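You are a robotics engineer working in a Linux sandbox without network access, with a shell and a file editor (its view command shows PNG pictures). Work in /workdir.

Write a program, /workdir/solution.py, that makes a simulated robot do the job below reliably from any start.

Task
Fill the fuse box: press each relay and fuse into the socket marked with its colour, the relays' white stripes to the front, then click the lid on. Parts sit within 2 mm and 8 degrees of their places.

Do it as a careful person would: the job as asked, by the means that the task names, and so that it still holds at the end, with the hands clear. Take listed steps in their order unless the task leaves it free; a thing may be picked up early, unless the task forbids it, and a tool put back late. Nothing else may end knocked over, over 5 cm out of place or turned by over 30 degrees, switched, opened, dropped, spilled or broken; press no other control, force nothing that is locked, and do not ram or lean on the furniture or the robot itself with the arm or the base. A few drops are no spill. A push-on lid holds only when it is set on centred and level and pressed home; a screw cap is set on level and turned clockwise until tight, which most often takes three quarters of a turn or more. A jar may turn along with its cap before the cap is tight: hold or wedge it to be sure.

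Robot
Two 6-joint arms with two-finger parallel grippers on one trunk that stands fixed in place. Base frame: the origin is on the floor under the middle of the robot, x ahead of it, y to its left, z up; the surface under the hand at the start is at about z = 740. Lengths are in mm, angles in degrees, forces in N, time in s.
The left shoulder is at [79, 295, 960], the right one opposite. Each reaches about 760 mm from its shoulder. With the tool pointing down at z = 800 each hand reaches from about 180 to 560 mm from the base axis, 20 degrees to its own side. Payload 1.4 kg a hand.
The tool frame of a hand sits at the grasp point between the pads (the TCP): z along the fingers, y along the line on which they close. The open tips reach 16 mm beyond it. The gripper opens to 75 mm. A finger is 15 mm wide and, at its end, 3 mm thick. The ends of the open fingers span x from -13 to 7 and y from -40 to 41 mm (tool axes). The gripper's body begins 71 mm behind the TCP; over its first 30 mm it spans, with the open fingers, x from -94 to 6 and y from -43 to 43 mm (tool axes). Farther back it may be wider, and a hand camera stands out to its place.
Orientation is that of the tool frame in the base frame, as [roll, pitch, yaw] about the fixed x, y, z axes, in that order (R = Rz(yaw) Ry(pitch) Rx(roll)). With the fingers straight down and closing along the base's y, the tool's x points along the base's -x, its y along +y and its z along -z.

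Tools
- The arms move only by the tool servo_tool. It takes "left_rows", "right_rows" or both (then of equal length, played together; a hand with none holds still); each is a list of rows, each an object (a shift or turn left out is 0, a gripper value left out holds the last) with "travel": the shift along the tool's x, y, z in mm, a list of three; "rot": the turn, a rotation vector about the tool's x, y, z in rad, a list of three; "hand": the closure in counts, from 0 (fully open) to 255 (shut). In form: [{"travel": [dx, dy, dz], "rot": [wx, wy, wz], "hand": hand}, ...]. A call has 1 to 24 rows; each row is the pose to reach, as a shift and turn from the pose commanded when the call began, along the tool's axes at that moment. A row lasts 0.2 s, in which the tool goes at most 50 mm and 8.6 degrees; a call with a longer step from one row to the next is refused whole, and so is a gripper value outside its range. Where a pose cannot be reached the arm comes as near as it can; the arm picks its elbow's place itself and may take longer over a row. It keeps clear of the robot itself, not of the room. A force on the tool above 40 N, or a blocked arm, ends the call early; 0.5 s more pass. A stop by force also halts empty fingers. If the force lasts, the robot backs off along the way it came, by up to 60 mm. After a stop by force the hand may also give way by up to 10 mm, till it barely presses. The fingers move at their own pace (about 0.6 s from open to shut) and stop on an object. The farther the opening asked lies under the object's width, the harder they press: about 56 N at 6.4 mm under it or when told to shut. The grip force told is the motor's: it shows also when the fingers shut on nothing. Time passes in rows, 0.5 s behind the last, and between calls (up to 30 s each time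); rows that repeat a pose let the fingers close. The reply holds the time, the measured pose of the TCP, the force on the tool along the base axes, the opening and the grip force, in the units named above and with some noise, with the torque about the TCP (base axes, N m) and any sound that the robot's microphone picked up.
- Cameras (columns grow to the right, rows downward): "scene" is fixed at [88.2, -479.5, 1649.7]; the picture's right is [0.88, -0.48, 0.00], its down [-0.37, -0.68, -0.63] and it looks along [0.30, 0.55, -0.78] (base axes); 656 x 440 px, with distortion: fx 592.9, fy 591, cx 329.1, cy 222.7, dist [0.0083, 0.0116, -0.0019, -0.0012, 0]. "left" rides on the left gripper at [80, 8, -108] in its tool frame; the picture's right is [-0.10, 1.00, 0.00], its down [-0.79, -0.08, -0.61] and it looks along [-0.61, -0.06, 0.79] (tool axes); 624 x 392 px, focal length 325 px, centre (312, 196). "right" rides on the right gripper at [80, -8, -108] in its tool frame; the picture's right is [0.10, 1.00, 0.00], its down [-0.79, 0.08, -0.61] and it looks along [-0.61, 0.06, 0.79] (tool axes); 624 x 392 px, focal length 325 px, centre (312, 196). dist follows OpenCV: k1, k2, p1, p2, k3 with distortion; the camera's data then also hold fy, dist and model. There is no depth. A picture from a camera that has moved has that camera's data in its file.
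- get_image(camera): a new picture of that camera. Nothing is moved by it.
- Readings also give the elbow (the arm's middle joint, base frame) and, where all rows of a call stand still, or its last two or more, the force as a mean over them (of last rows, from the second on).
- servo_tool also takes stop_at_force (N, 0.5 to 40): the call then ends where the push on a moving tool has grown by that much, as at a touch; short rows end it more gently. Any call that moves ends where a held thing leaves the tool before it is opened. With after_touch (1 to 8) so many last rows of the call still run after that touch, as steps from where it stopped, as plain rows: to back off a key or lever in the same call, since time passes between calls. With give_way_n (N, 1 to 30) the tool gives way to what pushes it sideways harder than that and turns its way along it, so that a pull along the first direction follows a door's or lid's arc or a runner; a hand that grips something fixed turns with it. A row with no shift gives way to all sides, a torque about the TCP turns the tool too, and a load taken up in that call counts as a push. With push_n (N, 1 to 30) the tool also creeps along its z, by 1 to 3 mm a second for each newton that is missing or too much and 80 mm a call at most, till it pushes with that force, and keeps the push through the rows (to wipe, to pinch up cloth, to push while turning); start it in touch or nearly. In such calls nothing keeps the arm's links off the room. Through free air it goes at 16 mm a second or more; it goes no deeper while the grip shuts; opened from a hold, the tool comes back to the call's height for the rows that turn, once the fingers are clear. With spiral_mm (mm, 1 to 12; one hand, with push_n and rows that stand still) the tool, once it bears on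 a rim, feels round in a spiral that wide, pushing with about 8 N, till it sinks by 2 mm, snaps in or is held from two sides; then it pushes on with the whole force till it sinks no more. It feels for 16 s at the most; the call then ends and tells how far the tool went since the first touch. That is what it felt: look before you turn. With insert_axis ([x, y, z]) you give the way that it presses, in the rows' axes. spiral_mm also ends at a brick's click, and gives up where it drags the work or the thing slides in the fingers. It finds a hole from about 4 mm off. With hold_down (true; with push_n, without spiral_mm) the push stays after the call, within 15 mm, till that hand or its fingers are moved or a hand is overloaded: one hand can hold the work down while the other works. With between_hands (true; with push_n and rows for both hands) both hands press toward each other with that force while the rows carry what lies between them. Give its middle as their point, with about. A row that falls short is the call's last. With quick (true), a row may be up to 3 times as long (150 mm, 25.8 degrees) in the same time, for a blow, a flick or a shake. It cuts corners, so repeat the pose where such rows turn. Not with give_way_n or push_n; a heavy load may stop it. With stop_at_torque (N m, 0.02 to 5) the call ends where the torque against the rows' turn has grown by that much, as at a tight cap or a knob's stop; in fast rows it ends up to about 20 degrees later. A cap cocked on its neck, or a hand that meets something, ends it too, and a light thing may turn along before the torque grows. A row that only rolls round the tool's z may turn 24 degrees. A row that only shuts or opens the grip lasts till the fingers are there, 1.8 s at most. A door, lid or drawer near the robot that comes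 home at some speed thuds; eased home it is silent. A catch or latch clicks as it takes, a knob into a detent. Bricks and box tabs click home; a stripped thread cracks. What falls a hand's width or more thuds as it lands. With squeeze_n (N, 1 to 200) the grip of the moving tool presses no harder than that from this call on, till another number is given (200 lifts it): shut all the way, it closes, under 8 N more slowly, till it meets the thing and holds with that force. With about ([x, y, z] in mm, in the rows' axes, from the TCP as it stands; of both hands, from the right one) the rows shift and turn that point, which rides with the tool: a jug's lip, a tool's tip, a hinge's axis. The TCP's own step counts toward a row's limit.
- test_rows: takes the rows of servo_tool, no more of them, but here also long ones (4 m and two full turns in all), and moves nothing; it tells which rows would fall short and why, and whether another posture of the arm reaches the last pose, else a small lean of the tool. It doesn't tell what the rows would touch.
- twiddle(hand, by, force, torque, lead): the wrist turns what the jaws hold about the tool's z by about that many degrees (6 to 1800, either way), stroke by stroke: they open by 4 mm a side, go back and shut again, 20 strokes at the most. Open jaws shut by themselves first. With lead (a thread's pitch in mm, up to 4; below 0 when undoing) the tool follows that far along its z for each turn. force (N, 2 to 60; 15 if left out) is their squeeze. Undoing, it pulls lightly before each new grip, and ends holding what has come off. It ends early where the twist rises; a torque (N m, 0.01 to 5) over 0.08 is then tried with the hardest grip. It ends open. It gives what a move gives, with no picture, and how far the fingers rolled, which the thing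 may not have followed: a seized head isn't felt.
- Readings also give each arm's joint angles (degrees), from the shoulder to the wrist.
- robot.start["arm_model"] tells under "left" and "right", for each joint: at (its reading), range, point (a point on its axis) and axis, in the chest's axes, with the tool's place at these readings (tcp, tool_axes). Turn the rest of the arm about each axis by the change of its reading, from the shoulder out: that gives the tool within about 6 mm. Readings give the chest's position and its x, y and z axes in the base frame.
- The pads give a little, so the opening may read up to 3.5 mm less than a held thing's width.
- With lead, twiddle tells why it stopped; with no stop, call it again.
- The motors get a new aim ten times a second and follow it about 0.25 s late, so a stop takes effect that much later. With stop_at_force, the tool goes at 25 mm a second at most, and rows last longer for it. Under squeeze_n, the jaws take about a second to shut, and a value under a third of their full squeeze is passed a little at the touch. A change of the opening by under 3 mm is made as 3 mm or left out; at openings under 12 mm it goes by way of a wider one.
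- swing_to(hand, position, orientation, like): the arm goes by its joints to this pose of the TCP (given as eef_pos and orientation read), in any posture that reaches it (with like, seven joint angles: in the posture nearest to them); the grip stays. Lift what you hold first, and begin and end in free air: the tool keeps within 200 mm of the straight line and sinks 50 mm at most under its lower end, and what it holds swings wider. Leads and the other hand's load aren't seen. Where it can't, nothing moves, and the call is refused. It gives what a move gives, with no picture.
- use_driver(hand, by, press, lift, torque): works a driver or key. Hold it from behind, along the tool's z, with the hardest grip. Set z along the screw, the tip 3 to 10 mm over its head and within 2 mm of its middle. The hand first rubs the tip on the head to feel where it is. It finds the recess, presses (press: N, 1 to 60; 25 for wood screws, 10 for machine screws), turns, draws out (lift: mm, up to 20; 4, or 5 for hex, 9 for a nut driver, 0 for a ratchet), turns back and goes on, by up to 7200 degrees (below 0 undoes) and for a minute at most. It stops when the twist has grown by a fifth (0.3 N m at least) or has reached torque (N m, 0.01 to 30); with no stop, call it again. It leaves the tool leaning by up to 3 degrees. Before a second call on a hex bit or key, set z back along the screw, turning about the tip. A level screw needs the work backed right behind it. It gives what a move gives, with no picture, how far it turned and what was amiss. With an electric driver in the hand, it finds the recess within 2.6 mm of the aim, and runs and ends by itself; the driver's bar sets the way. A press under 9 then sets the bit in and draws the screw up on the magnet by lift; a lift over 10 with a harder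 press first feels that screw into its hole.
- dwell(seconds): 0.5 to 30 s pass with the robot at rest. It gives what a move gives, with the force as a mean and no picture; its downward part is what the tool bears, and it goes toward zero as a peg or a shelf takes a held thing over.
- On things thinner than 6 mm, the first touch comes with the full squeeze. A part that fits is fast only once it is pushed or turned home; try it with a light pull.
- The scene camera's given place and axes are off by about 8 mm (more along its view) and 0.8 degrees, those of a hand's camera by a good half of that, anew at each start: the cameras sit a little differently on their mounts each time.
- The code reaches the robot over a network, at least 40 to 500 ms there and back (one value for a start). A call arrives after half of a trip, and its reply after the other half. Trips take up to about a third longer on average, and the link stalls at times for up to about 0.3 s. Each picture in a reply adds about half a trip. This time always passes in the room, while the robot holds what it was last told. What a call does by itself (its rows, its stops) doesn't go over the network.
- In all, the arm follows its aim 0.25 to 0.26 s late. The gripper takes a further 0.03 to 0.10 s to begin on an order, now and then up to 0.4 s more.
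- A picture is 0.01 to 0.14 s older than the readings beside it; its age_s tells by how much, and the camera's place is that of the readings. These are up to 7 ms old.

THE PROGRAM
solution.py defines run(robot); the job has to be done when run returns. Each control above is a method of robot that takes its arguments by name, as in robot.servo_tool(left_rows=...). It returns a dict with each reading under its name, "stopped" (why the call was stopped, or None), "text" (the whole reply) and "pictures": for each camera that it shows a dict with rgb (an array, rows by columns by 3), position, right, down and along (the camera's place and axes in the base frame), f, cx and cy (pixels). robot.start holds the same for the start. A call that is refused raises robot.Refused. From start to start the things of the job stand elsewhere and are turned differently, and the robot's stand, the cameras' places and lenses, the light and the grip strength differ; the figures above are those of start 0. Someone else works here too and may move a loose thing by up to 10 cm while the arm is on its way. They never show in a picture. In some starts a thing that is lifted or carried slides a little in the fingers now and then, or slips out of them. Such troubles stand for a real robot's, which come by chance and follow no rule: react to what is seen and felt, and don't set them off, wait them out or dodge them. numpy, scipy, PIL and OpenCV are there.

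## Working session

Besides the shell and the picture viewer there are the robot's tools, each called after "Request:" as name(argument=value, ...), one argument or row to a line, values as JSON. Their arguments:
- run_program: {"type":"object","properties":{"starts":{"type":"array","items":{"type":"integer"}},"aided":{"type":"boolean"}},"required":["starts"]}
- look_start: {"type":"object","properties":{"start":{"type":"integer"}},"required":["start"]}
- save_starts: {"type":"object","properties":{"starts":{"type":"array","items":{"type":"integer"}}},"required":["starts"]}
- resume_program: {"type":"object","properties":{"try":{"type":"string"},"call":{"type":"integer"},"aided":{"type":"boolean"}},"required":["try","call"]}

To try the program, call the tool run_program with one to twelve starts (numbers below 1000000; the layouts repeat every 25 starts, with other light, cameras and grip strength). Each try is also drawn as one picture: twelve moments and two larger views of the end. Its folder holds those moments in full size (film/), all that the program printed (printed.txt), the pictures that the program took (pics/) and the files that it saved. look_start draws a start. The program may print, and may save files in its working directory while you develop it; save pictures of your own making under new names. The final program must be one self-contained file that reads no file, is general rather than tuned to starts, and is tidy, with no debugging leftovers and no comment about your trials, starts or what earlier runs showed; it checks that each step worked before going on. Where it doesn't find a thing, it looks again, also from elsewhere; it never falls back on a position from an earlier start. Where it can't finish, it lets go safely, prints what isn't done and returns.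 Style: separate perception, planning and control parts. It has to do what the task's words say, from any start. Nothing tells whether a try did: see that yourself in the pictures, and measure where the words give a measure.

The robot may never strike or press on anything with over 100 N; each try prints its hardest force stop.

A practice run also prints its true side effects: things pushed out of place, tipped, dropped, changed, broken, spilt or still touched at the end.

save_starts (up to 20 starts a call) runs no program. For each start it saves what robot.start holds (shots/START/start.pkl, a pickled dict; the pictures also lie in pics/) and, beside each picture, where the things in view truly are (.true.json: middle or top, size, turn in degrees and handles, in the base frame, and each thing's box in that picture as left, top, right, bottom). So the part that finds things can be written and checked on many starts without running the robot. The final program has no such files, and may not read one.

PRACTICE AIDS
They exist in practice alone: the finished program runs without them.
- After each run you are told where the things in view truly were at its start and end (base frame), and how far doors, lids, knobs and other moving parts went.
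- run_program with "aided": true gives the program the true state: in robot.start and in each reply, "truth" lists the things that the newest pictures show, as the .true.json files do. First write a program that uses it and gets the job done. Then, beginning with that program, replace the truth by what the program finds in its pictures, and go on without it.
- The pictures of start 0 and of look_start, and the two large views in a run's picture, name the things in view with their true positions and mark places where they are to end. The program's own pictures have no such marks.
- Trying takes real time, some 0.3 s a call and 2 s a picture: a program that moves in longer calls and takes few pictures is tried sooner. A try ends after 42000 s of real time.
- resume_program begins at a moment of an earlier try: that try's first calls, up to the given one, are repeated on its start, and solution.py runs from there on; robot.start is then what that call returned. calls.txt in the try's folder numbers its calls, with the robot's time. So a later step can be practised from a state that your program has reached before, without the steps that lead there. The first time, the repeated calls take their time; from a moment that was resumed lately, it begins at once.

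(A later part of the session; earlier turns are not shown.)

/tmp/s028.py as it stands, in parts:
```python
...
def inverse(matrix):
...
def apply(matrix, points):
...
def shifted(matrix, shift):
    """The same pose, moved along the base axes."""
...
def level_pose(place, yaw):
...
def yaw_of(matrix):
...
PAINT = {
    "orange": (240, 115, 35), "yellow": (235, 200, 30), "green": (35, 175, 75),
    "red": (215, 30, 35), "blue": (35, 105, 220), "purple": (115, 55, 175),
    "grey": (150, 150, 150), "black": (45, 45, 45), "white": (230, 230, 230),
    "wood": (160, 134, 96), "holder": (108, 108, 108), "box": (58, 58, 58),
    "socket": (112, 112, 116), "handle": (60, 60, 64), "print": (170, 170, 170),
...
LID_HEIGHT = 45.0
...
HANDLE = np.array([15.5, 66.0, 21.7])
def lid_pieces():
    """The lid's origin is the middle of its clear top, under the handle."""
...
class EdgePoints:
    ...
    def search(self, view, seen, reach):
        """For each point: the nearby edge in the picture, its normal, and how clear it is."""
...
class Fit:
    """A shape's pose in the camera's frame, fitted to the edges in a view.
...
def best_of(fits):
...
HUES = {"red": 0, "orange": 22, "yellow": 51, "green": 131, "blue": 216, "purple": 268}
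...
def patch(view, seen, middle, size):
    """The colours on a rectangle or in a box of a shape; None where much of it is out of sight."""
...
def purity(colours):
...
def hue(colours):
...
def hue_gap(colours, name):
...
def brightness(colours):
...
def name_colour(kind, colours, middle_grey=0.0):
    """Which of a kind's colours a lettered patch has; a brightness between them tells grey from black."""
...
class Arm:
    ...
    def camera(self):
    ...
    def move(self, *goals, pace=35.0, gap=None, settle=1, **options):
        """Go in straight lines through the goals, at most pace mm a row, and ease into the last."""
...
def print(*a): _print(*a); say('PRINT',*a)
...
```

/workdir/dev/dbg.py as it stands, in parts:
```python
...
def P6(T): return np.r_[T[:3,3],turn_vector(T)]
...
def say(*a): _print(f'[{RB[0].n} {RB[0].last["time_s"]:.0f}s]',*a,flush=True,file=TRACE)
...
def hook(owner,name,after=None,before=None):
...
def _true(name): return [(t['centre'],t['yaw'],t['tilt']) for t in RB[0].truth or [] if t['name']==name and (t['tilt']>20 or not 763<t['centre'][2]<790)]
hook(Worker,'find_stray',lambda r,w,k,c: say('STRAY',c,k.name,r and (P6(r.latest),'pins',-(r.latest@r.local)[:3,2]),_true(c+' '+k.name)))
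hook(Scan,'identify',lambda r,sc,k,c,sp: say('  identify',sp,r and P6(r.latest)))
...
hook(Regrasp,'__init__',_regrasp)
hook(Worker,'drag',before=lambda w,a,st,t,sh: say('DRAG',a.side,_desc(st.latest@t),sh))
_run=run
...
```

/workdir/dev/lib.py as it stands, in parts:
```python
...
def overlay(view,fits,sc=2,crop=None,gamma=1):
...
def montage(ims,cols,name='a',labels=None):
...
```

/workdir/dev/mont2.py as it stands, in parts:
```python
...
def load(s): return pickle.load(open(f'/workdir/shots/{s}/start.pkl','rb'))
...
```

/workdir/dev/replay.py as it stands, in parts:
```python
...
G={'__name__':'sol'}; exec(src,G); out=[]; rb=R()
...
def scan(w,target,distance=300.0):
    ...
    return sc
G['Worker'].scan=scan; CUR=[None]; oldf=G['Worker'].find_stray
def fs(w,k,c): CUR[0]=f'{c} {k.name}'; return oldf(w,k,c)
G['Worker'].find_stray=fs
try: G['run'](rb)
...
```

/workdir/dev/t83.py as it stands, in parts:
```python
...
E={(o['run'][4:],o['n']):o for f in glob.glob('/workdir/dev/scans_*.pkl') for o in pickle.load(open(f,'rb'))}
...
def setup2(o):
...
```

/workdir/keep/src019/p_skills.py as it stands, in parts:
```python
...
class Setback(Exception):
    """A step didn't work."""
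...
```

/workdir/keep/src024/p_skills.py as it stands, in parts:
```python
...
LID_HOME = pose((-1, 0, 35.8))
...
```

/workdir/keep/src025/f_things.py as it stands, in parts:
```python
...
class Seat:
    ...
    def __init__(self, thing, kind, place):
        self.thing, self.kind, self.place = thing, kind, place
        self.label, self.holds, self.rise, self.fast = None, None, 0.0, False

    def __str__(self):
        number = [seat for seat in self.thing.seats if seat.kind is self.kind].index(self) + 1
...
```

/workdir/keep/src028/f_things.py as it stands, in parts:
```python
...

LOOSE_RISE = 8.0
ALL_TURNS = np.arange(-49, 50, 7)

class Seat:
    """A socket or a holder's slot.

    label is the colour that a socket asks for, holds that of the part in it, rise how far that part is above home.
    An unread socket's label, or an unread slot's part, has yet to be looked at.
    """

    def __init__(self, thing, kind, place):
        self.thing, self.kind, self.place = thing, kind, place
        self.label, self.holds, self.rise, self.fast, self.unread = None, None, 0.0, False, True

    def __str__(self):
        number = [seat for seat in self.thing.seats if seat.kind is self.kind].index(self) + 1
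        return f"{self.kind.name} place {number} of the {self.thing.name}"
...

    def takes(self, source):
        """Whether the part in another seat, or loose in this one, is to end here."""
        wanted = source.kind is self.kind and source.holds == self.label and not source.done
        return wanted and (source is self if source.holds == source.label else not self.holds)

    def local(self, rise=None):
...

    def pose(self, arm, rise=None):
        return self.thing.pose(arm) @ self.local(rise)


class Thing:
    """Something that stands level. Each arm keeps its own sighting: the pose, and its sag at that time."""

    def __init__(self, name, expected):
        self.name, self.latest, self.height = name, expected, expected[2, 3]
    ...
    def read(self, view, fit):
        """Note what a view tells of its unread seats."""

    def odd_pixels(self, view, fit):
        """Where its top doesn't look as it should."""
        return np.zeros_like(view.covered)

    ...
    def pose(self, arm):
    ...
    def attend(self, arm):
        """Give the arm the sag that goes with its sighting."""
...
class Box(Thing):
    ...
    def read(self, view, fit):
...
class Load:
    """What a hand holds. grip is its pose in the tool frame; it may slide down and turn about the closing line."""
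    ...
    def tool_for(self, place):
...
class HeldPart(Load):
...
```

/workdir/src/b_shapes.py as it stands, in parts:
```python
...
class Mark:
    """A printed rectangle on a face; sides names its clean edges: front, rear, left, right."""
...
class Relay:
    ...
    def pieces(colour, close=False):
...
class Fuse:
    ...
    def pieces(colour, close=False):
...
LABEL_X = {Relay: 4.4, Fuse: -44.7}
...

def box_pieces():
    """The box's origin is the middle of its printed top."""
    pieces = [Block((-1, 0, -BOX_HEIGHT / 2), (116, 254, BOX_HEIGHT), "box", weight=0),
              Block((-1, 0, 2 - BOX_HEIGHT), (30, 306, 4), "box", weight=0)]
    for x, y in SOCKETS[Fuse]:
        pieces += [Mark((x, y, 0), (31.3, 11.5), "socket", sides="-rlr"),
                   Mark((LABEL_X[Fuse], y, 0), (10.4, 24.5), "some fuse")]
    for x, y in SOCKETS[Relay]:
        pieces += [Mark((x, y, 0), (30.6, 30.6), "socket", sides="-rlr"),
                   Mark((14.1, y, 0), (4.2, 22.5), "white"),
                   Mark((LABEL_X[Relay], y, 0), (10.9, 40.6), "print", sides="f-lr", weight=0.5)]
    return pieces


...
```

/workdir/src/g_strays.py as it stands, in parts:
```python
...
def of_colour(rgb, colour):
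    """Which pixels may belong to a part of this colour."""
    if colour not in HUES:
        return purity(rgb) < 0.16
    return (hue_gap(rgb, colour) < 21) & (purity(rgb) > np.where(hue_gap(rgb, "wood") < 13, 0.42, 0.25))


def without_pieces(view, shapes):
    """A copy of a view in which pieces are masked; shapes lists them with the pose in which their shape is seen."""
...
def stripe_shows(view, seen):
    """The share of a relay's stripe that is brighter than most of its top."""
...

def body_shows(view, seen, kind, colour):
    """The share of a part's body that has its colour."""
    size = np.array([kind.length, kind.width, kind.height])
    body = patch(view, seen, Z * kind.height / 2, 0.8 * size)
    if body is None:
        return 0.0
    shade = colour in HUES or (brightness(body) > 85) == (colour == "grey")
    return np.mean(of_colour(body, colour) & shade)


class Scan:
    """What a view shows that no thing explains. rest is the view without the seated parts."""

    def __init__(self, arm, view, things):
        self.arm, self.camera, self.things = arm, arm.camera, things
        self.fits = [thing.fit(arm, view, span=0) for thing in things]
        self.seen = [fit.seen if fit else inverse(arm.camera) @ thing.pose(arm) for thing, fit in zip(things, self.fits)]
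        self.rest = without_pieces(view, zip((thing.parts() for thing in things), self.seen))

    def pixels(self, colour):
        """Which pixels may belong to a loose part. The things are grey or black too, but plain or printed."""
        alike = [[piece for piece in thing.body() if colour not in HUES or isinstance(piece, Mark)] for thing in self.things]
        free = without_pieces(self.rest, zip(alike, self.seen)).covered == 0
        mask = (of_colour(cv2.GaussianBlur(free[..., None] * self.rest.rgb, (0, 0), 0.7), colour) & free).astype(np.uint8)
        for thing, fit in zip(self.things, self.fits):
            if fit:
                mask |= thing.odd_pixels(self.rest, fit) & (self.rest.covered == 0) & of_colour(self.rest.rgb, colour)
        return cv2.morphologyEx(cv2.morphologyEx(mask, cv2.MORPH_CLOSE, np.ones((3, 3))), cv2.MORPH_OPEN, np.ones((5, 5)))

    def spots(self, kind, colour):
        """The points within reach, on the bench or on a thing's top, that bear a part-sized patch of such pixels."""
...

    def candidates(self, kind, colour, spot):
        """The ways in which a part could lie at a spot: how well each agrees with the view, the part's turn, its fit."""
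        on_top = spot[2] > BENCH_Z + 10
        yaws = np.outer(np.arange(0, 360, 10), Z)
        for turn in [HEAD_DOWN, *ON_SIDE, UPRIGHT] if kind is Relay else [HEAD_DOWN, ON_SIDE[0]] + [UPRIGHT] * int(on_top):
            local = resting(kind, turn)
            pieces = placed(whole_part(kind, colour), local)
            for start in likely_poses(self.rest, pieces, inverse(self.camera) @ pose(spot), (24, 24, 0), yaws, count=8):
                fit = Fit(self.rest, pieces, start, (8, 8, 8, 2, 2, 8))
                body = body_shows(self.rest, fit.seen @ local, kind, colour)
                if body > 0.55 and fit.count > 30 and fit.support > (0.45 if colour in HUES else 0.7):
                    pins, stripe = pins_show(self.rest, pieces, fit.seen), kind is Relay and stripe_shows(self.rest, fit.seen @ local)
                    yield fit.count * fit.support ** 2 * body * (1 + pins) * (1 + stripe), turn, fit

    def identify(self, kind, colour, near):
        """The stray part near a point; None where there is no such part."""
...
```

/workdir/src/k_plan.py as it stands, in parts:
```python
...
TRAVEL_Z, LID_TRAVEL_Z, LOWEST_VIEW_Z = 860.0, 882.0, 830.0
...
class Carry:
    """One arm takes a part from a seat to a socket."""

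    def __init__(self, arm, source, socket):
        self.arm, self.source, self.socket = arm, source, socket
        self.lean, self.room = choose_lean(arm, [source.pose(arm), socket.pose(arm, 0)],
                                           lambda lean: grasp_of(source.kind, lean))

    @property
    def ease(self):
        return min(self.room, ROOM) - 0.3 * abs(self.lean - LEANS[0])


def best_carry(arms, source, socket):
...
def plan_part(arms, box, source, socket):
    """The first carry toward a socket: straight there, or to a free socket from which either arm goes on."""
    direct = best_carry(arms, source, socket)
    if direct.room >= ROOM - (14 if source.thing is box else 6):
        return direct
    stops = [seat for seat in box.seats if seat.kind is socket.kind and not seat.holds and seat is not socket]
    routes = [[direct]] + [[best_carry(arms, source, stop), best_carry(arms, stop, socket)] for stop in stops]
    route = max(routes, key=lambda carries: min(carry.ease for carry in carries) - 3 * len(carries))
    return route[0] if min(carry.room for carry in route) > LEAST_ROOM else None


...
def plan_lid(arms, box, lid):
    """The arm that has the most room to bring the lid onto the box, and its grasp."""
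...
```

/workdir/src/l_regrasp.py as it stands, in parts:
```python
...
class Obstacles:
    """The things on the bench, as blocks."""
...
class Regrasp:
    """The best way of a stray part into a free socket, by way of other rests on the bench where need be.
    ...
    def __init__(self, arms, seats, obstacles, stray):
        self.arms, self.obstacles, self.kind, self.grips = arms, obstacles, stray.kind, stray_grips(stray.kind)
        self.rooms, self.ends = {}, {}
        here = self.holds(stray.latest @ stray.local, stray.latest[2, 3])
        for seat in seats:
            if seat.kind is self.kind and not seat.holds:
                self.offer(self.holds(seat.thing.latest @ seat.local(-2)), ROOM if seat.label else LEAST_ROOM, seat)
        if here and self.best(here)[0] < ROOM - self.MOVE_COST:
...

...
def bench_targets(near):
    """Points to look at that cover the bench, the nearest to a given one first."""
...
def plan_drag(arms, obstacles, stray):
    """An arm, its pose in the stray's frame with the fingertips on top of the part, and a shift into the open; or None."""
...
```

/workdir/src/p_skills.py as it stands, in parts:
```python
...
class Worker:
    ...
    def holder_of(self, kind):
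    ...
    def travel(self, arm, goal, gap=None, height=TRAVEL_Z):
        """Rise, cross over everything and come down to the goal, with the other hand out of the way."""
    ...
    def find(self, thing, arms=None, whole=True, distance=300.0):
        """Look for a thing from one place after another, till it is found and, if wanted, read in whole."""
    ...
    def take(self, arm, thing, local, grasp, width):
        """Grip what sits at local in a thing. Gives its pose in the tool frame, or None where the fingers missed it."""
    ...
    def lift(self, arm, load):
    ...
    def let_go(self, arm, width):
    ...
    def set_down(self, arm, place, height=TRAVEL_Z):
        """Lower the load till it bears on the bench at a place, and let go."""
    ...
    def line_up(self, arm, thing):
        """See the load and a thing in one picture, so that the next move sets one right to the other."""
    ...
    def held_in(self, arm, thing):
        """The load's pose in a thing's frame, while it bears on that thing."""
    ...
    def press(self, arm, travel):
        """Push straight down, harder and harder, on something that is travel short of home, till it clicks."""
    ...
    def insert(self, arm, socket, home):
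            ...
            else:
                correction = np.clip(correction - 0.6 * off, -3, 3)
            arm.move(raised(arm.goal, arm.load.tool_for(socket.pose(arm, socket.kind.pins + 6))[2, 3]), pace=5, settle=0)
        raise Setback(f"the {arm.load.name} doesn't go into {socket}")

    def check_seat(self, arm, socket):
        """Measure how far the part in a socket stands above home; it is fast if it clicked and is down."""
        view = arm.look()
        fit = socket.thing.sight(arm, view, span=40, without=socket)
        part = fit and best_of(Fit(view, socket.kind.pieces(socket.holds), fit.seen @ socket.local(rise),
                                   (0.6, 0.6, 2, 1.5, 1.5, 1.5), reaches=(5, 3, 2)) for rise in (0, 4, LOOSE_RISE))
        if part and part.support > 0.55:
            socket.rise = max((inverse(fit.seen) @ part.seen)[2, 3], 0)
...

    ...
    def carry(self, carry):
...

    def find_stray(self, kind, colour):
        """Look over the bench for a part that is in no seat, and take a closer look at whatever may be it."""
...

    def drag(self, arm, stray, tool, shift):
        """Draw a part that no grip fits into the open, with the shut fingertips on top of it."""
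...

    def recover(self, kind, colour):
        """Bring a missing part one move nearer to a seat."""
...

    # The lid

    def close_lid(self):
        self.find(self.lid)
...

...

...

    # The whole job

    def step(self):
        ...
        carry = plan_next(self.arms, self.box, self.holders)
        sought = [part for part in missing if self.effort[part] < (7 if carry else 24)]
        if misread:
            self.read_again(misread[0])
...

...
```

```bash
cd /workdir; python - <<'EOF'
def sub(p,*pairs):
    s=open(p).read()
    for a,b in pairs:
        assert s.count(a)==1,(p,a,s.count(a)); s=s.replace(a,b)
    open(p,'w').write(s)
sub('src/g_strays.py',
('''    if colour not in HUES:
        return purity(rgb) < 0.16
    return (hue_gap(rgb, colour) < 21) & (purity(rgb) > np.where(hue_gap(rgb, "wood") < 13, 0.42, 0.25))
''','''    return (hue_gap(rgb, colour) < 21) & (purity(rgb) > 0.25) if colour in HUES else purity(rgb) < 0.16


def like_wood(rgb):
    return (hue_gap(rgb, "wood") < 13) & (purity(rgb) > 0.16) & (purity(rgb) < 0.38)
'''),
('''        alike = [[piece for piece in thing.body() if colour not in HUES or isinstance(piece, Mark)] for thing in self.things]
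        free = without_pieces(self.rest, zip(alike, self.seen)).covered == 0
        mask = (of_colour(cv2.GaussianBlur(free[..., None] * self.rest.rgb, (0, 0), 0.7), colour) & free).astype(np.uint8)
        for thing, fit in zip(self.things, self.fits):
            if fit:
''','''        alike = [thing.labels_like(colour) if colour in HUES else thing.body() for thing in self.things]
        free = without_pieces(self.rest, zip(alike, self.seen)).covered == 0
        smooth = cv2.GaussianBlur(free[..., None] * self.rest.rgb, (0, 0), 0.7)
        mask = (free & of_colour(smooth, colour) & ~like_wood(smooth)).astype(np.uint8)
        for thing, fit in zip(self.things, self.fits):
            if fit and colour not in HUES:
'''),
('''    def candidates(self''','''    def note_seat(self, kind, colour):
        """Whether such a part stands in a seat that was thought free; the seat is then marked as holding it."""
        for thing, fit in zip(self.things, self.fits):
            for seat in thing.seats if fit else ():
                if seat.kind is kind and not seat.holds:
                    part = seat.fit_part(self.rest, fit, colour)
                    self.log.append((str(seat), part.support, part.count, body_shows(self.rest, part.seen, kind, colour), stripe_shows(self.rest, part.seen), (inverse(fit.seen) @ part.seen)[:3, 3] - (*seat.place, 0)))
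        return False

    def candidates(self'''),
('''        self.rest = without''','''        self.log = []
        self.rest = without'''))
sub('src/f_things.py',
('''    def pose(self, arm, rise=None):
        return self.thing.pose(arm) @ self.local(rise)
''','''    def pose(self, arm, rise=None):
        return self.thing.pose(arm) @ self.local(rise)

    def fit_part(self, view, fit, colour):
        """The fit of a part that stands in it, at whatever rise, given its thing's fit."""
        return best_of(Fit(view, self.kind.pieces(colour), fit.seen @ self.local(rise), (0.6, 0.6, 2, 1.5, 1.5, 1.5), (5, 3, 2))
                       for rise in (0, 4, 8, 12))
'''),
('''    def odd_pixels(self, view, fit):
        """Where its top doesn't look as it should."""''','''    def labels_like(self, colour):
        """Its labels that have about this hue."""
        return [label_mark(seat.kind, seat.place[1]) for seat in self.seats
                if seat.label in HUES and abs(HUES[seat.label] - HUES[colour]) < 40]

    def odd_pixels(self, view, fit):
        """Where its top doesn't look as it should."""'''),
('LOOSE_RISE = 8.0\n',''))
sub('src/b_shapes.py',
('''def box_pieces():''','''def label_mark(kind, y):
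    if kind is Relay:
        return Mark((LABEL_X[Relay], y, 0), (10.9, 40.6), "print", sides="f-lr", weight=0.5)
    return Mark((LABEL_X[Fuse], y, 0), (10.4, 24.5), "some fuse")


def box_pieces():'''),
('''        pieces += [Mark((x, y, 0), (31.3, 11.5), "socket", sides="-rlr"),
                   Mark((LABEL_X[Fuse], y, 0), (10.4, 24.5), "some fuse")]
''','''        pieces += [Mark((x, y, 0), (31.3, 11.5), "socket", sides="-rlr"), label_mark(Fuse, y)]
'''),
('''                   Mark((14.1, y, 0), (4.2, 22.5), "white"),
                   Mark((LABEL_X[Relay], y, 0), (10.9, 40.6), "print", sides="f-lr", weight=0.5)]
''','''                   Mark((14.1, y, 0), (4.2, 22.5), "white"), label_mark(Relay, y)]
'''))
EOF
grep -n LOOSE_RISE src/*.py
cat > dev/t85.py <<'EOF'
exec(open('/workdir/dev/t83.py').read().split("if sys.argv[0]")[0])
from multiprocessing import Pool
ALL=[o for o in D]+list(E.values())
def job(i):
    o=ALL[i]; v,a,ths,kind,colour=setup2(o); sc=Scan(a,v,ths); sc.note_seat(kind,colour); out=[]
    seats={str(s):s for t in ths for s in t.seats}
    for name,sup,cnt,body,stripe,off in sc.log:
        s=seats[name]; p=apply(s.thing.latest,(*s.place,10))
        near=[t for t in o['truth'] or [] if t['name'].endswith(kind.name) and np.linalg.norm((np.array(t['centre'])-p)[:2])<24 and t['tilt']<10]
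        out.append((o['run'],o['n'],o['d'],o['name'],name,[(t['name'],t['centre']) for t in near],round(sup,2),cnt,round(body,2),round(stripe,2),off))
    return out
with Pool(2) as P: R=sum(P.map(job,range(len(ALL))),[])
print(len(R))
for r in R:
    pos=any(n==r[3] for n,c in r[5])
    if (pos and r[7]>0) or (r[6]>0.5 and r[8]>0.45 and r[7]>15): print('POS' if pos else 'neg',*r[:5],[c for n,c in r[5]][:1],*r[6:])
EOF
python dev/t85.py | sed 's/ of the / /; s/place //; s/_start/:/' | sort -s -k1,1 | cut -c1-150
```

```text
src/p_skills.py:231:                                   (0.6, 0.6, 2, 1.5, 1.5, 1.5), reaches=(5, 3, 2)) for rise in (0, 4, LOOSE_RISE))
1408
POS 027:10 67 300 black relay relay 1 fuse box [[555.0, 119.0, 795.0]] 0.82 45 0.63 1.0 [ 0.08  0.01 12.23]
POS 027:10 69 300 black relay relay 1 fuse box [[555.0, 119.0, 795.0]] 0.84 52 0.71 1.0 [ 0.39 -0.5  11.41]
POS 027:10 71 200 black relay relay 1 fuse box [[555.0, 119.0, 795.0]] 0.87 93 0.66 1.0 [ 0.4   0.16 12.67]
POS 027:10 179 300 purple relay relay 4 relay holder [[358.0, 324.0, 767.0]] 0.85 55 0.59 1.0 [-0.68  0.32  7.31]
POS 027:10 181 300 purple relay relay 4 relay holder [[358.0, 324.0, 767.0]] 0.75 44 0.59 1.0 [-0.51 -0.2   5.53]
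POS 027:10 183 200 purple relay relay 4 relay holder [[358.0, 324.0, 767.0]] 0.93 93 0.6 1.0 [ 0.88 -0.16  2.64]
POS 027:10 292 300 green fuse fuse 3 fuse holder [[318.0, -230.0, 765.0]] 0.79 23 0.64 0.4 [-0.25 -0.37 -0.8 ]
POS 027:10 294 200 green fuse fuse 3 fuse holder [[318.0, -230.0, 765.0]] 1.0 46 0.67 0.41 [-0.79  0.33  0.18]
POS 027:10 305 300 green fuse fuse 3 fuse holder [[318.0, -230.0, 765.0]] 0.92 11 0.0 0.75 [-0.2   0.13 -0.59]
POS 027:10 352 300 orange fuse fuse 5 fuse holder [[368.0, -134.0, 765.0]] 1.0 19 0.11 0.47 [-0.21 -0.14 -0.89]
POS 027:10 354 300 orange fuse fuse 5 fuse holder [[368.0, -134.0, 765.0]] 0.89 17 0.02 0.43 [ 0.04 -0.7  11.55]
POS 027:10 356 200 orange fuse fuse 5 fuse holder [[368.0, -134.0, 765.0]] 1.0 28 0.08 0.47 [-0.89 -0.03  0.57]
POS 027:11 63 300 black relay relay 5 relay holder [[431.0, 253.0, 767.0]] 0.88 61 0.4 1.0 [-0.07  0.14  3.17]
POS 027:11 65 300 black relay relay 5 relay holder [[431.0, 253.0, 767.0]] 0.79 54 0.37 1.0 [-0.41  0.92  6.11]
POS 027:11 67 200 black relay relay 5 relay holder [[431.0, 253.0, 767.0]] 0.98 103 0.48 1.0 [0.55 0.45 1.49]
POS 027:11 98 300 purple relay relay 2 fuse box [[540.0, 53.0, 795.0]] 0.27 4 0.0 0.75 [0.12 0.15 4.32]
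POS 027:11 100 300 purple relay relay 2 fuse box [[540.0, 53.0, 795.0]] 0.21 13 0.45 0.47 [-0.15  0.01 -1.24]
POS 027:11 102 200 purple relay relay 2 fuse box [[540.0, 53.0, 795.0]] 0.18 16 0.34 0.39 [-0.15  0.04  1.48]
POS 027:14 23 300 grey relay relay 1 relay holder [[418.0, 222.0, 767.0]] 0.67 42 1.0 1.0 [0.58 0.09 2.81]
POS 027:14 25 300 grey relay relay 1 relay holder [[418.0, 222.0, 767.0]] 0.76 53 1.0 1.0 [ 1.05 -0.15  2.36]
POS 027:14 27 200 grey relay relay 1 relay holder [[418.0, 222.0, 767.0]] 0.68 69 1.0 1.0 [0.62 0.43 4.05]
POS 027:14 116 300 purple relay relay 1 fuse box [[555.0, 21.0, 795.0]] 0.79 23 0.0 0.75 [ 0.75  1.06 13.55]
POS 027:14 118 300 purple relay relay 1 fuse box [[555.0, 21.0, 795.0]] 0.72 39 0.65 1.0 [ 1.3   0.9  13.62]
POS 027:14 120 200 purple relay relay 1 fuse box [[555.0, 21.0, 795.0]] 0.96 97 0.69 1.0 [ 1.84  1.69 12.64]
POS 027:14 234 300 red fuse fuse 7 fuse holder [[536.0, -406.0, 765.0]] 1.0 26 0.76 0.04 [ 0.05 -0.05  0.23]
POS 027:14 236 300 red fuse fuse 7 fuse holder [[536.0, -406.0, 765.0]] 1.0 26 0.77 0.03 [0.04 0.02 0.41]
POS 027:14 238 200 red fuse fuse 7 fuse holder [[536.0, -406.0, 765.0]] 1.0 46 0.81 0.02 [-0.17  0.07  0.37]
POS 027:5 29 300 grey relay relay 3 fuse box [[552.0, 18.0, 794.0]] 0.61 23 0.0 0.75 [-0.91 -1.07 11.84]
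POS 027:5 31 300 grey relay relay 3 fuse box [[552.0, 18.0, 794.0]] 0.68 34 0.58 0.0 [-0.17  0.33 -2.16]
POS 027:5 33 200 grey relay relay 3 fuse box [[552.0, 18.0, 794.0]] 0.69 68 1.0 1.0 [-0.36 -1.61 10.06]
POS 027:5 43 300 grey relay relay 3 fuse box [[552.0, 18.0, 794.0]] 0.46 18 0.04 0.75 [-0.08 -0.05 -0.39]
POS 027:5 43 300 grey relay relay 1 relay holder [[337.0, 332.0, 767.0]] 0.53 36 0.98 0.97 [-0.68  0.2   9.29]
POS 027:5 45 300 grey relay relay 3 fuse box [[552.0, 18.0, 794.0]] 0.64 7 0.0 0.75 [0.06 0.04 8.52]
POS 027:5 45 300 grey relay relay 1 relay holder [[337.0, 332.0, 767.0]] 0.53 31 0.97 0.97 [-0.3   0.01  6.57]
POS 027:5 47 200 grey relay relay 3 fuse box [[552.0, 18.0, 794.0]] 0.5 9 0.0 0.75 [-0.01  0.05 -1.03]
POS 027:5 47 200 grey relay relay 1 relay holder [[337.0, 332.0, 767.0]] 0.48 50 0.98 0.93 [-0.03  0.18  4.25]
POS 027:5 92 300 purple relay relay 4 relay holder [[398.0, 324.0, 767.0]] 0.74 48 0.52 1.0 [-0.75 -0.44  1.17]
POS 027:5 94 300 purple relay relay 4 relay holder [[398.0, 324.0, 767.0]] 0.86 57 0.5 1.0 [-0.34  0.28  0.35]
POS 027:5 96 200 purple relay relay 4 relay holder [[398.0, 324.0, 767.0]] 1.0 98 0.54 1.0 [-0.54 -0.69  0.1 ]
POS 027:6 54 300 black relay relay 3 relay holder [[346.0, 143.0, 767.0]] 0.72 47 0.49 1.0 [ 0.01 -0.33  4.37]
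POS 027:6 56 200 black relay relay 3 relay holder [[346.0, 143.0, 767.0]] 0.81 81 0.57 1.0 [ 0.24 -0.28  4.15]
POS 027:6 247 300 red fuse fuse 7 fuse holder [[368.0, -236.0, 765.0]] 1.0 19 0.65 0.07 [ 0.16 -0.11  0.6 ]
POS 027:6 249 300 red fuse fuse 7 fuse holder [[368.0, -236.0, 765.0]] 1.0 16 0.68 0.11 [ 0.07 -0.01  0.28]
POS 027:6 251 200 red fuse fuse 7 fuse holder [[368.0, -236.0, 765.0]] 0.96 25 0.71 0.13 [ 0.17 -0.05  0.39]
POS 027:8 114 300 orange fuse fuse 5 fuse holder [[479.0, -228.0, 765.0]] 0.93 27 0.71 0.43 [-0.21 -0.31  0.08]
POS 027:8 116 300 orange fuse fuse 5 fuse holder [[479.0, -228.0, 765.0]] 1.0 33 0.69 0.47 [-0.47 -0.33  1.09]
POS 027:8 118 200 orange fuse fuse 5 fuse holder [[479.0, -228.0, 765.0]] 1.0 27 0.69 0.47 [-0.6  -0.34  1.11]
POS 027:8 128 300 orange fuse fuse 5 fuse holder [[479.0, -228.0, 765.0]] 1.0 28 0.77 0.53 [-0.05 -0.33 -0.59]
POS 027:8 128 300 orange fuse fuse 6 fuse holder [[483.0, -274.0, 765.0]] 1.0 19 0.68 0.47 [-0.18 -0.55 -0.19]
POS 027:8 130 300 orange fuse fuse 5 fuse holder [[479.0, -228.0, 765.0]] 1.0 26 0.76 0.47 [-0.44 -0.5   1.46]
POS 027:8 130 300 orange fuse fuse 6 fuse holder [[483.0, -274.0, 765.0]] 1.0 17 0.7 0.47 [-0.16 -0.54 -0.13]
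POS 027:8 132 200 orange fuse fuse 5 fuse holder [[479.0, -228.0, 765.0]] 1.0 45 0.81 0.59 [-0.59 -0.52  0.91]
POS 027:8 132 200 orange fuse fuse 6 fuse holder [[483.0, -274.0, 765.0]] 0.96 27 0.7 0.47 [-0.32 -0.63 -0.11]
POS 027:8 177 300 blue fuse fuse 8 fuse holder [[491.0, -365.0, 765.0]] 0.84 16 0.65 0.05 [-0.51  0.16  5.44]
POS 027:8 179 300 blue fuse fuse 8 fuse holder [[491.0, -365.0, 765.0]] 1.0 22 0.73 0.31 [ 0.3  -0.51  1.17]
POS 027:8 181 200 blue fuse fuse 8 fuse holder [[491.0, -365.0, 765.0]] 1.0 45 0.69 0.09 [ 0.39 -0.44  1.03]
POS 027:8 192 300 green fuse fuse 3 fuse holder [[429.0, -324.0, 765.0]] 0.89 17 0.66 0.41 [-0.17 -0.19 -0.38]
POS 027:8 194 300 green fuse fuse 3 fuse holder [[429.0, -324.0, 765.0]] 0.94 16 0.66 0.47 [-0.15 -0.13 -0.47]
POS 027:8 196 200 green fuse fuse 3 fuse holder [[429.0, -324.0, 765.0]] 1.0 28 0.7 0.47 [-0.25 -0.19 -0.26]
POS 028:7 128 300.0 grey relay relay 5 relay holder [[469.0, 255.0, 779.0]] 0.45 34 0.97 0.92 [ 0.13 -0.08  4.03]
POS 028:7 130 200 grey relay relay 5 relay holder [[469.0, 255.0, 779.0]] 0.24 22 0.81 0.67 [0.33 0.16 0.86]
POS 028:7 235 300.0 orange fuse fuse 1 fuse box [[499.0, 127.0, 792.0]] 1.0 22 0.77 0.75 [-0.01 -0.   11.99]
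POS 028:7 237 300.0 orange fuse fuse 1 fuse box [[499.0, 127.0, 792.0]] 0.97 34 0.69 0.47 [ 0.07 -0.01 12.43]
POS 028:7 239 300.0 orange fuse fuse 1 fuse box [[499.0, 127.0, 792.0]] 0.94 16 0.79 0.75 [-0.02 -0.07 11.93]
POS 028:7 248 300.0 orange fuse fuse 1 fuse box [[499.0, 127.0, 792.0]] 0.97 30 0.98 0.47 [ 0.48 -0.1  10.99]
POS 028:7 251 200 orange fuse fuse 1 fuse box [[499.0, 127.0, 792.0]] 0.93 55 0.92 0.76 [ 0.44  0.5  11.71]
POS 028:7 255 300.0 orange fuse fuse 1 fuse box [[499.0, 127.0, 792.0]] 1.0 24 0.98 0.75 [ 0.45  0.08 10.93]
POS 028:7 257 200 orange fuse fuse 1 fuse box [[499.0, 127.0, 792.0]] 1.0 29 0.8 0.53 [ 0.55 -0.08 10.9 ]
POS 028:4 327 300.0 blue fuse fuse 8 fuse box [[499.0, 13.0, 792.0]] 1.0 14 0.0 0.75 [ 0.   -0.31 12.07]
POS 028:4 329 300.0 blue fuse fuse 8 fuse box [[499.0, 13.0, 792.0]] 0.97 33 0.94 0.18 [ 0.53 -0.01 11.33]
POS 028:4 331 200 blue fuse fuse 8 fuse box [[499.0, 13.0, 792.0]] 1.0 22 0.91 0.75 [ 0.43 -0.37 11.38]
POS 028:4 334 300.0 blue fuse fuse 8 fuse box [[499.0, 13.0, 792.0]] 1.0 41 0.94 0.53 [ 0.55 -0.51 11.42]
POS 028:4 337 200 blue fuse fuse 8 fuse box [[499.0, 13.0, 792.0]] 0.85 17 0.0 0.75 [ 0.35 -0.31 11.47]
POS 028:4 342 300.0 blue fuse fuse 8 fuse box [[499.0, 13.0, 792.0]] 1.0 17 0.0 0.75 [ 0.38 -0.08 10.59]
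POS 028:4 345 300.0 blue fuse fuse 8 fuse box [[499.0, 13.0, 792.0]] 1.0 11 0.0 0.75 [ 0.53  0.41 11.71]
POS 028:2 73 300.0 grey relay relay 5 fuse box [[551.0, -30.0, 794.0]] 0.86 56 0.74 1.0 [ 0.1  -0.12  9.41]
POS 028:2 75 200 grey relay relay 5 fuse box [[551.0, -30.0, 794.0]] 0.9 86 0.87 1.0 [-0.31 -0.22 10.13]
POS 028:2 207 300.0 orange fuse fuse 6 fuse box [[497.0, 25.0, 791.0]] 1.0 20 0.89 0.75 [ 0.41 -0.15  7.85]
POS 028:2 209 300.0 orange fuse fuse 6 fuse box [[497.0, 25.0, 791.0]] 1.0 40 0.87 0.57 [ 0.2  -0.51  7.69]
POS 028:2 211 300.0 orange fuse fuse 6 fuse box [[497.0, 25.0, 791.0]] 1.0 10 0.0 0.75 [0.11 0.01 8.98]
POS 028:2 216 300.0 orange fuse fuse 6 fuse box [[497.0, 25.0, 791.0]] 0.86 36 0.96 0.4 [-0.83  0.32 11.83]
POS 028:2 219 200 orange fuse fuse 6 fuse box [[497.0, 25.0, 791.0]] 1.0 42 0.8 0.47 [-0.23  0.4   9.03]
neg 027:14 23 300 grey relay relay 2 fuse box [] 0.52 28 0.62 0.0 [ 0.16  0.32 -2.09]
neg 027:14 64 300 black relay relay 1 fuse box [] 0.55 16 0.58 0.75 [-0.05 -0.25 -1.32]
neg 027:5 29 300 grey relay relay 1 fuse box [] 0.52 29 0.74 0.09 [-0.18  0.61 -1.62]
neg 027:5 31 300 grey relay relay 2 fuse box [] 0.61 33 0.84 0.36 [-0.13  0.81 -2.14]
neg 027:5 33 200 grey relay relay 4 fuse box [] 0.58 55 0.71 0.8 [ 0.11  0.86 -2.42]
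neg 027:5 60 300 black relay relay 3 fuse box [[552.0, 18.0, 794.0]] 0.79 54 0.51 0.92 [-0.88 -1.03 11.06]
neg 027:6 31 300 grey relay relay 4 fuse box [] 0.51 23 0.65 0.41 [-0.09  0.13 -1.63]
neg 027:6 44 300 grey relay relay 1 fuse box [] 0.58 32 0.75 0.08 [-0.22  0.36 -1.45]
neg 027:6 44 300 grey relay relay 2 fuse box [] 0.54 29 0.79 0.09 [-0.08  0.72 -1.92]
neg 027:6 275 300 orange fuse fuse 7 fuse box [] 1.0 18 0.89 0.75 [ 0.16 -0.52  8.72]
neg 027:8 64 300 black relay relay 4 fuse box [] 0.57 17 0.68 0.75 [-0.05 -0.07  7.93]
neg 028:7 128 300.0 grey relay relay 1 fuse box [] 0.59 27 0.76 0.11 [-0.14  0.59 -2.26]
neg 028:1 46 300.0 grey relay relay 5 fuse box [] 0.6 37 0.47 1.0 [-0.2  -1.07  0.69]
neg 028:1 50 300.0 grey relay relay 5 fuse box [] 0.54 52 0.68 0.87 [ 0.13 -1.29 -1.05]
```

```bash
cd /workdir; cat > dev/t86.py <<'EOF'
exec(open('/workdir/dev/t83.py').read().split("if sys.argv[0]")[0])
from multiprocessing import Pool
ALL=[o for o in D]+list(E.values())
def job(i):
    o=ALL[i]; v,a,ths,kind,colour=setup2(o); out=[]
    for t in ths[:3]:
        f=t.fit(a,v,span=0)
        for s in t.seats if f and f.support>.85 else ():
            if s.holds:
                k=s.kind; b=patch(v,f.seen@s.local(),Z*k.height/2,0.8*np.array([k.length,k.width,k.height]))
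                if b is None: continue
                br=brightness(b); d=b[br<=np.percentile(br,65)]
                out.append((s.holds,np.mean(of_colour(b,s.holds)),np.mean(of_colour(d,s.holds)),*np.percentile(br,(33,45))))
    return out
with Pool(2) as P: R=sum(P.map(job,range(len(ALL))),[])
for c in PAINT:
    r=np.array([x[1:] for x in R if x[0]==c])
    if len(r): print(c,len(r),*np.percentile(r,(2,10,50,90,98),axis=0).T)
EOF
python dev/t86.py
```

```text
orange 88 [0.23 0.7  0.91 0.96 0.97] [0.36 0.98 1.   1.   1.  ] [ 45.64  51.34  84.01 154.53 181.83] [ 47.84  53.89  99.58 171.88 187.26]
yellow 68 [0.85 0.98 1.   1.   1.  ] [0.85 0.99 1.   1.   1.  ] [ 61.94  68.31 116.59 204.42 226.75] [ 64.35  71.41 142.5  222.17 230.37]
green 50 [0.62 0.66 0.83 0.94 0.96] [0.76 0.84 0.99 1.   1.  ] [ 34.67  40.08  65.55 167.39 174.39] [ 37.22  42.41  88.27 172.02 176.02]
red 51 [0.65 0.68 0.87 0.95 0.97] [0.94 0.98 1.   1.   1.  ] [ 35.89  40.15  58.04 120.01 123.62] [ 38.94  42.94  60.92 124.52 127.74]
blue 31 [0.78 0.82 0.93 0.96 0.97] [0.95 0.99 1.   1.   1.  ] [27.54 32.81 47.53 67.49 92.68] [ 29.55  36.41  52.96  88.75 106.99]
purple 51 [0.56 0.62 0.7  0.85 0.86] [0.85 0.91 0.99 1.   1.  ] [ 34.77  47.91  81.54 120.73 133.25] [ 43.37  50.15  89.29 129.72 146.58]
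grey 91 [0.94 1.   1.   1.   1.  ] [0.96 1.   1.   1.   1.  ] [ 38.11  52.43  95.08 145.76 169.23] [ 54.68  75.07 103.19 154.95 174.68]
black 107 [0.99 1.   1.   1.   1.  ] [0.99 1.   1.   1.   1.  ] [19.87 22.83 33.39 53.69 67.25] [22.51 25.46 40.02 65.49 87.23]
```

```bash
cd /workdir; sed -e 's/b=patch(v,f.seen@s.local(),Z\*k.height\/2,0.8\*np.array(\[k.length,k.width,k.height\]))/b=patch(v,f.seen@s.local(),Z*k.height,0.8*np.array([k.length,k.width,0]))/' -e 's/(33,45)/(10,25)/' dev/t86.py > /tmp/t.py; python /tmp/t.py | grep "grey\|black"
```

```text
grey 89 [1. 1. 1. 1. 1.] [1. 1. 1. 1. 1.] [ 70.87  86.68 127.81 164.67 175.94] [ 81.09  95.32 138.69 167.52 181.12]
black 99 [0.98 0.99 1.   1.   1.  ] [0.97 0.98 1.   1.   1.  ] [12.63 22.57 42.87 62.48 66.62] [32.58 36.45 52.68 72.41 82.91]
```

```bash
cd /workdir; cat > dev/ed.py <<'EOF'
def sub(p,*pairs):
    p='/workdir/'+p; s=open(p).read()
    for a,b in pairs:
        assert s.count(a)==1,(p,a,s.count(a)); s=s.replace(a,b)
    open(p,'w').write(s)
def cut(p,a,b,new):
    p='/workdir/'+p; s=open(p).read(); assert s.count(a)==1,(a,s.count(a)); i=s.index(a); j=s.index(b,i) if b else len(s)
    open(p,'w').write(s[:i]+new+s[j:])
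EOF
cd dev; python - <<'EOF'
from ed import *
cut('src/g_strays.py','def body_shows','class Scan','''def body_shows(view, seen, kind, colour, up=Z):
    """The share of a part's body that has its colour, apart from lettering; up points to its upper face."""
    size, middle = np.array([kind.length, kind.width, kind.height]), Z * kind.height / 2
    body = patch(view, seen, middle, 0.8 * size)
    face = patch(view, seen, middle + up * size / 2, 0.8 * size * (np.abs(up) < 0.5))
    if body is None or (colour not in HUES and (face is None or name_colour(kind, face, 72) != colour)):
        return 0.0
    return np.mean(of_colour(body[brightness(body) <= np.percentile(brightness(body), 65)], colour))


''')
sub('src/g_strays.py',
('''                    self.log.append((str(seat), part.support, part.count, body_shows(self.rest, part.seen, kind, colour), stripe_shows(self.rest, part.seen), (inverse(fit.seen) @ part.seen)[:3, 3] - (*seat.place, 0)))
''','''                    if part.support > 0.68 and part.count > 14 and body_shows(self.rest, part.seen, kind, colour) > 0.7:
                        seat.holds, seat.rise = colour, max((inverse(fit.seen) @ part.seen)[2, 3], 0)
                        return True
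'''),('        self.log = []\n',''),
('body_shows(self.rest, fit.seen @ local, kind, colour)','body_shows(self.rest, fit.seen @ local, kind, colour, turn[2])'),
('if body > 0.55 and','if body > 0.65 and'))
sub('src/f_things.py',
('''    An unread socket's label, or an unread slot's part, has yet to be looked at.
''','''    An unread socket's label, or an unread slot's part, has yet to be looked at. jams counts failed insertions.
'''),
('''        self.label, self.holds, self.rise, self.fast, self.unread = None, None, 0.0, False, True
''','''        self.label, self.holds, self.rise, self.fast = None, None, 0.0, False
        self.unread, self.jams = True, 0
'''),
('''source.holds == self.label and not source.done
''','''source.holds == self.label and not source.done and self.jams < 3
'''))
sub('src/k_plan.py',('if seat.kind is socket.kind and not seat.holds and seat is not socket]','if seat.kind is socket.kind and seat.free and seat is not socket]'))
sub('src/l_regrasp.py',('if seat.kind is self.kind and not seat.holds:','if seat.kind is self.kind and seat.free:'))
sub('src/f_things.py',('''    def takes(self, source):''','''    @property
    def free(self):
        return not self.holds and not self.jams

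    def takes(self, source):'''))
sub('src/p_skills.py',
('''        part = fit and best_of(Fit(view, socket.kind.pieces(socket.holds), fit.seen @ socket.local(rise),
                                   (0.6, 0.6, 2, 1.5, 1.5, 1.5), reaches=(5, 3, 2)) for rise in (0, 4, LOOSE_RISE))
''','''        part = fit and socket.fit_part(view, fit, socket.holds)
'''),
('''rise=5, settle=0)
        raise Setback(f"the {arm.load.name} doesn't go into {socket}")'''.replace('rise=5','pace=5'),'''pace=5, settle=0)
            if rise > socket.kind.pins + 6:  # Something lies in the way.
                break
        socket.jams += 1
        raise Setback(f"the {arm.load.name} doesn't go into {socket}")'''),
('''        sought = [part for part in missing if self.effort[part] < (7 if carry else 24)]
''','''        patience = 12 if carry and not carry.socket.jams else 40
        sought = [part for part in missing if self.effort[part] < patience]
'''))
cut('src/p_skills.py','    def find_stray','    def drag','''    def search(self, kind, colour):
        """Look over the bench for a missing part, closely at whatever may be it, till it shows in a seat or as the stray."""
        near, checked = self.holder_of(kind).latest[:3, 3] if self.left_at is None else self.left_at, []
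        for target in bench_targets(near):
            wide = self.scan(target)
            if wide and wide.note_seat(kind, colour):
                return
            for spot in sorted(wide.spots(kind, colour) if wide else [], key=lambda spot: np.linalg.norm(spot - near)):
                if all(np.linalg.norm(spot - other) > 25 for other in checked):
                    checked.append(spot)
                    close = self.scan(spot, 200)
                    if close and close.note_seat(kind, colour):
                        return
                    self.stray = close and close.identify(kind, colour, spot)
                    if self.stray:
                        return
        self.effort[kind, colour] += 12
        raise Setback(f"the {colour} {kind.name} wasn't found")

''')
cut('src/p_skills.py','    def recover','    # The lid','''    def regrasp(self, stray, arm, grasp, width, end):
        """Take the stray to a seat, or to a pose on the bench."""
        grip = self.take(arm, stray, stray.local, grasp, width)
        stray.lost = True
        if grip is None:
            raise Setback(f"the fingers missed the {stray.name}")
        self.lift(arm, HeldPart(stray.kind, stray.colour, width, grip))
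        if isinstance(end, Seat):
            self.seat(arm, end)
        else:
            self.set_down(arm, end)

    def recover(self, kind, colour):
        """Find a missing part or, once it is found, bring it one move nearer to a seat."""
        self.effort[kind, colour] += 1
        if self.lid.lost:
            self.find(self.lid)
        stray, obstacles = self.stray, Obstacles(self.things)
        if not stray or stray.lost or (stray.kind, stray.colour) != (kind, colour):
            self.search(kind, colour)
        elif move := Regrasp(self.arms, self.box.seats + self.holder_of(kind).seats, obstacles, stray).first_move:
            self.regrasp(stray, *move)
        elif drag := plan_drag(self.arms, obstacles, stray):
            self.drag(stray, *drag)
        else:
            self.effort[kind, colour] += 12
            stray.lost = True
            raise Setback(f"the {stray.name} is out of reach")

''')
sub('src/p_skills.py',('def drag(self, arm, stray, tool, shift)','def drag(self, stray, arm, tool, shift)'))
cut('src/p_skills.py','    def close_lid','    # The whole job','''    def centre_lid(self, arm):
        """Nudge the lid while it rides on the box's rim; true once it has sunk over the rim."""
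        for _ in range(4):
            place = self.held_in(arm, self.box)
            if arm.clicked or place is None or np.abs((place - LID_HOME)[:3, 3]).max() < 5:
                return arm.clicked or place is not None
            nudge = LID_HOME @ inverse(level_pose((*place[:2, 3], LID_HOME[2, 3]), yaw_of(place)))
            arm.move(self.box.pose(arm) @ nudge @ inverse(self.box.pose(arm)) @ arm.goal, pace=2)
        return False

    def close_lid(self):
        self.find(self.lid)
        arm, grasp = plan_lid(self.arms, self.box, self.lid)
        grip = self.take(arm, self.lid, np.eye(4), grasp, HANDLE[1])
        if grip is None:
            raise Setback("the fingers missed the lid's handle")
        self.lift(arm, Load("lid", lid_pieces(), HANDLE[1], grip))

        def tool(above):
            return arm.load.tool_for(shifted(self.box.pose(arm) @ LID_HOME, Z * above))

        rim = LID_HEIGHT - LID_HOME[2, 3]
        self.box.attend(arm)
        self.travel(arm, tool(rim + 36), height=LID_TRAVEL_Z)
        self.line_up(arm, self.box)
        for _ in range(4):
            arm.move(tool(rim + 8), pace=10)
            self.line_up(arm, self.box)
            arm.clicked = False
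            arm.move(tool(0), pace=3)
            if self.centre_lid(arm) and self.press(arm, 1.5):
                self.lid.fast = True
                self.let_go(arm, HANDLE[1])
                return
        raise Setback("the lid doesn't click on")

''')
sub('dev/dbg.py',("hook(Worker,'find_stray',lambda r,w,k,c: say('STRAY',c,k.name,r and (P6(r.latest),'pins',-(r.latest@r.local)[:3,2]),_true(c+' '+k.name)))",
"""hook(Worker,'search',lambda r,w,k,c: say('STRAY',c,k.name,w.stray and not w.stray.lost and (P6(w.stray.latest),'pins',-(w.stray.latest@w.stray.local)[:3,2]),_true(c+' '+k.name)))
hook(Scan,'note_seat',lambda r,sc,k,c: r and say('IN SEAT',[(str(s),round(s.rise,1)) for t in sc.things for s in t.seats if s.holds==c and not s.done]))"""),
("lambda w,a,st,t,sh:","lambda w,st,a,t,sh:"))
sub('dev/replay.py',("oldf=G['Worker'].find_stray","oldf=G['Worker'].search"),("G['Worker'].find_stray=fs","G['Worker'].search=fs"))
EOF
cd ..; python --version; cat > dev/t87.py <<'EOF'
exec(open('/workdir/dev/t83.py').read().split("if sys.argv[0]")[0])
from multiprocessing import Pool
ALL=[o for o in D]+list(E.values())
def job(i):
    o=ALL[i]; v,a,ths,kind,colour=setup2(o); sc=Scan(a,v,ths); out=[]; tag=f"{o['run'][2:]} {o['n']} {o['d']} {o['name']}"
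    tr=[np.array(t['centre']) for t in o['truth'] if t['name']==o['name']]
    def near(p): return min([np.linalg.norm((c-p)[:2]) for c in tr]+[999])
    before=[s.holds for t in ths for s in t.seats]
    if sc.note_seat(kind,colour):
        s=[s for s,b in zip([s for t in ths for s in t.seats],before) if s.holds!=b][0]
        d=near(apply(s.thing.latest,(*s.place,0)))
        return [f"{tag} FALSE SEAT {s} {d:.0f}"] if d>22 else ['seat']
    sp=sc.spots(kind,colour); out+=['fs' for s in sp if near(s)>35]
    if o['d']==200:
        for s in ([o['target']] if o['run']>'028' else sp):
            r=sc.identify(kind,colour,s)
            if r and near(r.latest[:3,3])>25: out.append(f"{tag} FALSE {r.latest[:3,3]}")
            elif not r and near(s)<30: out.append(f"{tag} MISS {s}")
            else: out.append('ok' if r else 'rej')
    return out
with Pool(2) as P: R=sum(P.map(job,range(len(ALL)),1),[])
print(len(ALL),Counter(r for r in R if len(r)<6)); print('\n'.join(r for r in R if len(r)>5))
EOF
OMP_NUM_THREADS=1 OPENBLAS_NUM_THREADS=1 python dev/t87.py;  python dev/t73.py | grep -i "miss"
```

```text
Python 3.13.15
204 Counter({'fs': 105, 'seat': 54, 'ok': 33, 'rej': 22})
7_start6 275 300 orange fuse FALSE SEAT fuse place 7 of the fuse box 999
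7_start8 68 200 black relay FALSE [330.87 192.4  766.99]
7_start8 68 200 black relay FALSE [339.78 149.32 746.21]
7_start8 68 200 black relay FALSE [339.78 149.32 746.21]
7_start8 85 200 black relay FALSE [470.43   4.01 787.04]
7_start8 100 200 purple relay FALSE [655.25  53.44 735.82]
8_start4 337 200 blue fuse MISS [511.66  26.81 771.71]
8_start2 236 200 orange fuse MISS [ 487.48 -109.53  740.  ]
11 yellow fuse 300 tilt 90 [ 508. -197.  744.] MISS [455.3  103.93 779.47] false [(455, 104, 779)]
26 yellow fuse 300 tilt 133 [ 526. -124.  760.] MISS [ 530.13 -138.85  740.  ] false [(479, 84, 772)]
27 yellow fuse 300 tilt 133 [ 526. -124.  760.] MISS [ 532.09 -137.62  740.  ] false [(481, 83, 773)]
28 yellow fuse 200 tilt 133 [ 526. -124.  760.] MISS [ 530.49 -132.97  740.  ] false []
38 purple relay 300 tilt 0 [555.  21. 795.] MISS [535.42   2.37 781.83] false []
96 purple relay 200 tilt 90 [525.  65. 790.] MISS [627.66  43.2  740.  ] false [(628, 43, 740)]
69 miss 6 false/view 0.8695652173913043
```

```bash
cd /workdir; grep -n "def search\|def recover\|def centre_lid\|def regrasp\|def note_seat\|def body_shows" src/*.py; cat > dev/t88.py <<'EOF'
exec(open('/workdir/dev/t83.py').read().split("if sys.argv[0]")[0])
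ALL={(o['run'][2:],o['n']):o for o in D+list(E.values())}
ims=[];labs=[]
for key in [('7_start6',275),('7_start8',68),('8_start4',337),('8_start2',236)]:
    o=ALL[key]; v,a,ths,kind,colour=setup2(o); sc=Scan(a,v,ths); fits=[]
    for s in sc.spots(kind,colour) if o['d']==200 else ():
        c=sorted(sc.candidates(kind,colour,s),key=lambda x:-x[0])[:1]
        print(key,s,[(round(m),t[2],round(f.support,2),f.count,(a.camera@f.seen)[:3,3]) for m,t,f in c]); fits+=[f for m,t,f in c]
    im=overlay(sc.rest,fits,1); ims.append(im); labs.append(str(key)+o['name'])
montage(ims,2,'a',labs)
EOF
OMP_NUM_THREADS=1 python dev/t88.py
```

```text
src/c_vision.py:99:    def search(self, view, seen, reach):
src/c_vision.py:243:def search_bench(view, camera, pieces, guess, span, turns, cell):
src/g_strays.py:71:def body_shows(view, seen, kind, colour, up=Z):
src/g_strays.py:116:    def note_seat(self, kind, colour):
src/k_plan.py:55:def search_targets(arm, near):
src/p_skills.py:271:    def search(self, kind, colour):
src/p_skills.py:299:    def regrasp(self, stray, arm, grasp, width, end):
src/p_skills.py:311:    def recover(self, kind, colour):
src/p_skills.py:330:    def centre_lid(self, arm):
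('7_start8', 68) [327.24 250.9  768.44] []
('7_start8', 68) [344.84 151.13 740.  ] [(262, array([1., 0., 0.]), np.float64(0.86), 101, array([339.78, 149.32, 746.21]))]
('7_start8', 68) [337.09 198.59 768.44] [(152, array([ 0.,  0., -1.]), np.float64(0.71), 86, array([330.87, 192.4 , 766.99]))]
('7_start8', 68) [ 664.03 -258.82  740.  ] []
('8_start4', 337) [524.38  12.81 776.18] []
('8_start2', 236) [501.58  55.71 772.84] [(116, array([0., 1., 0.]), np.float64(0.93), 75, array([500.52,  53.28, 774.13]))]
```

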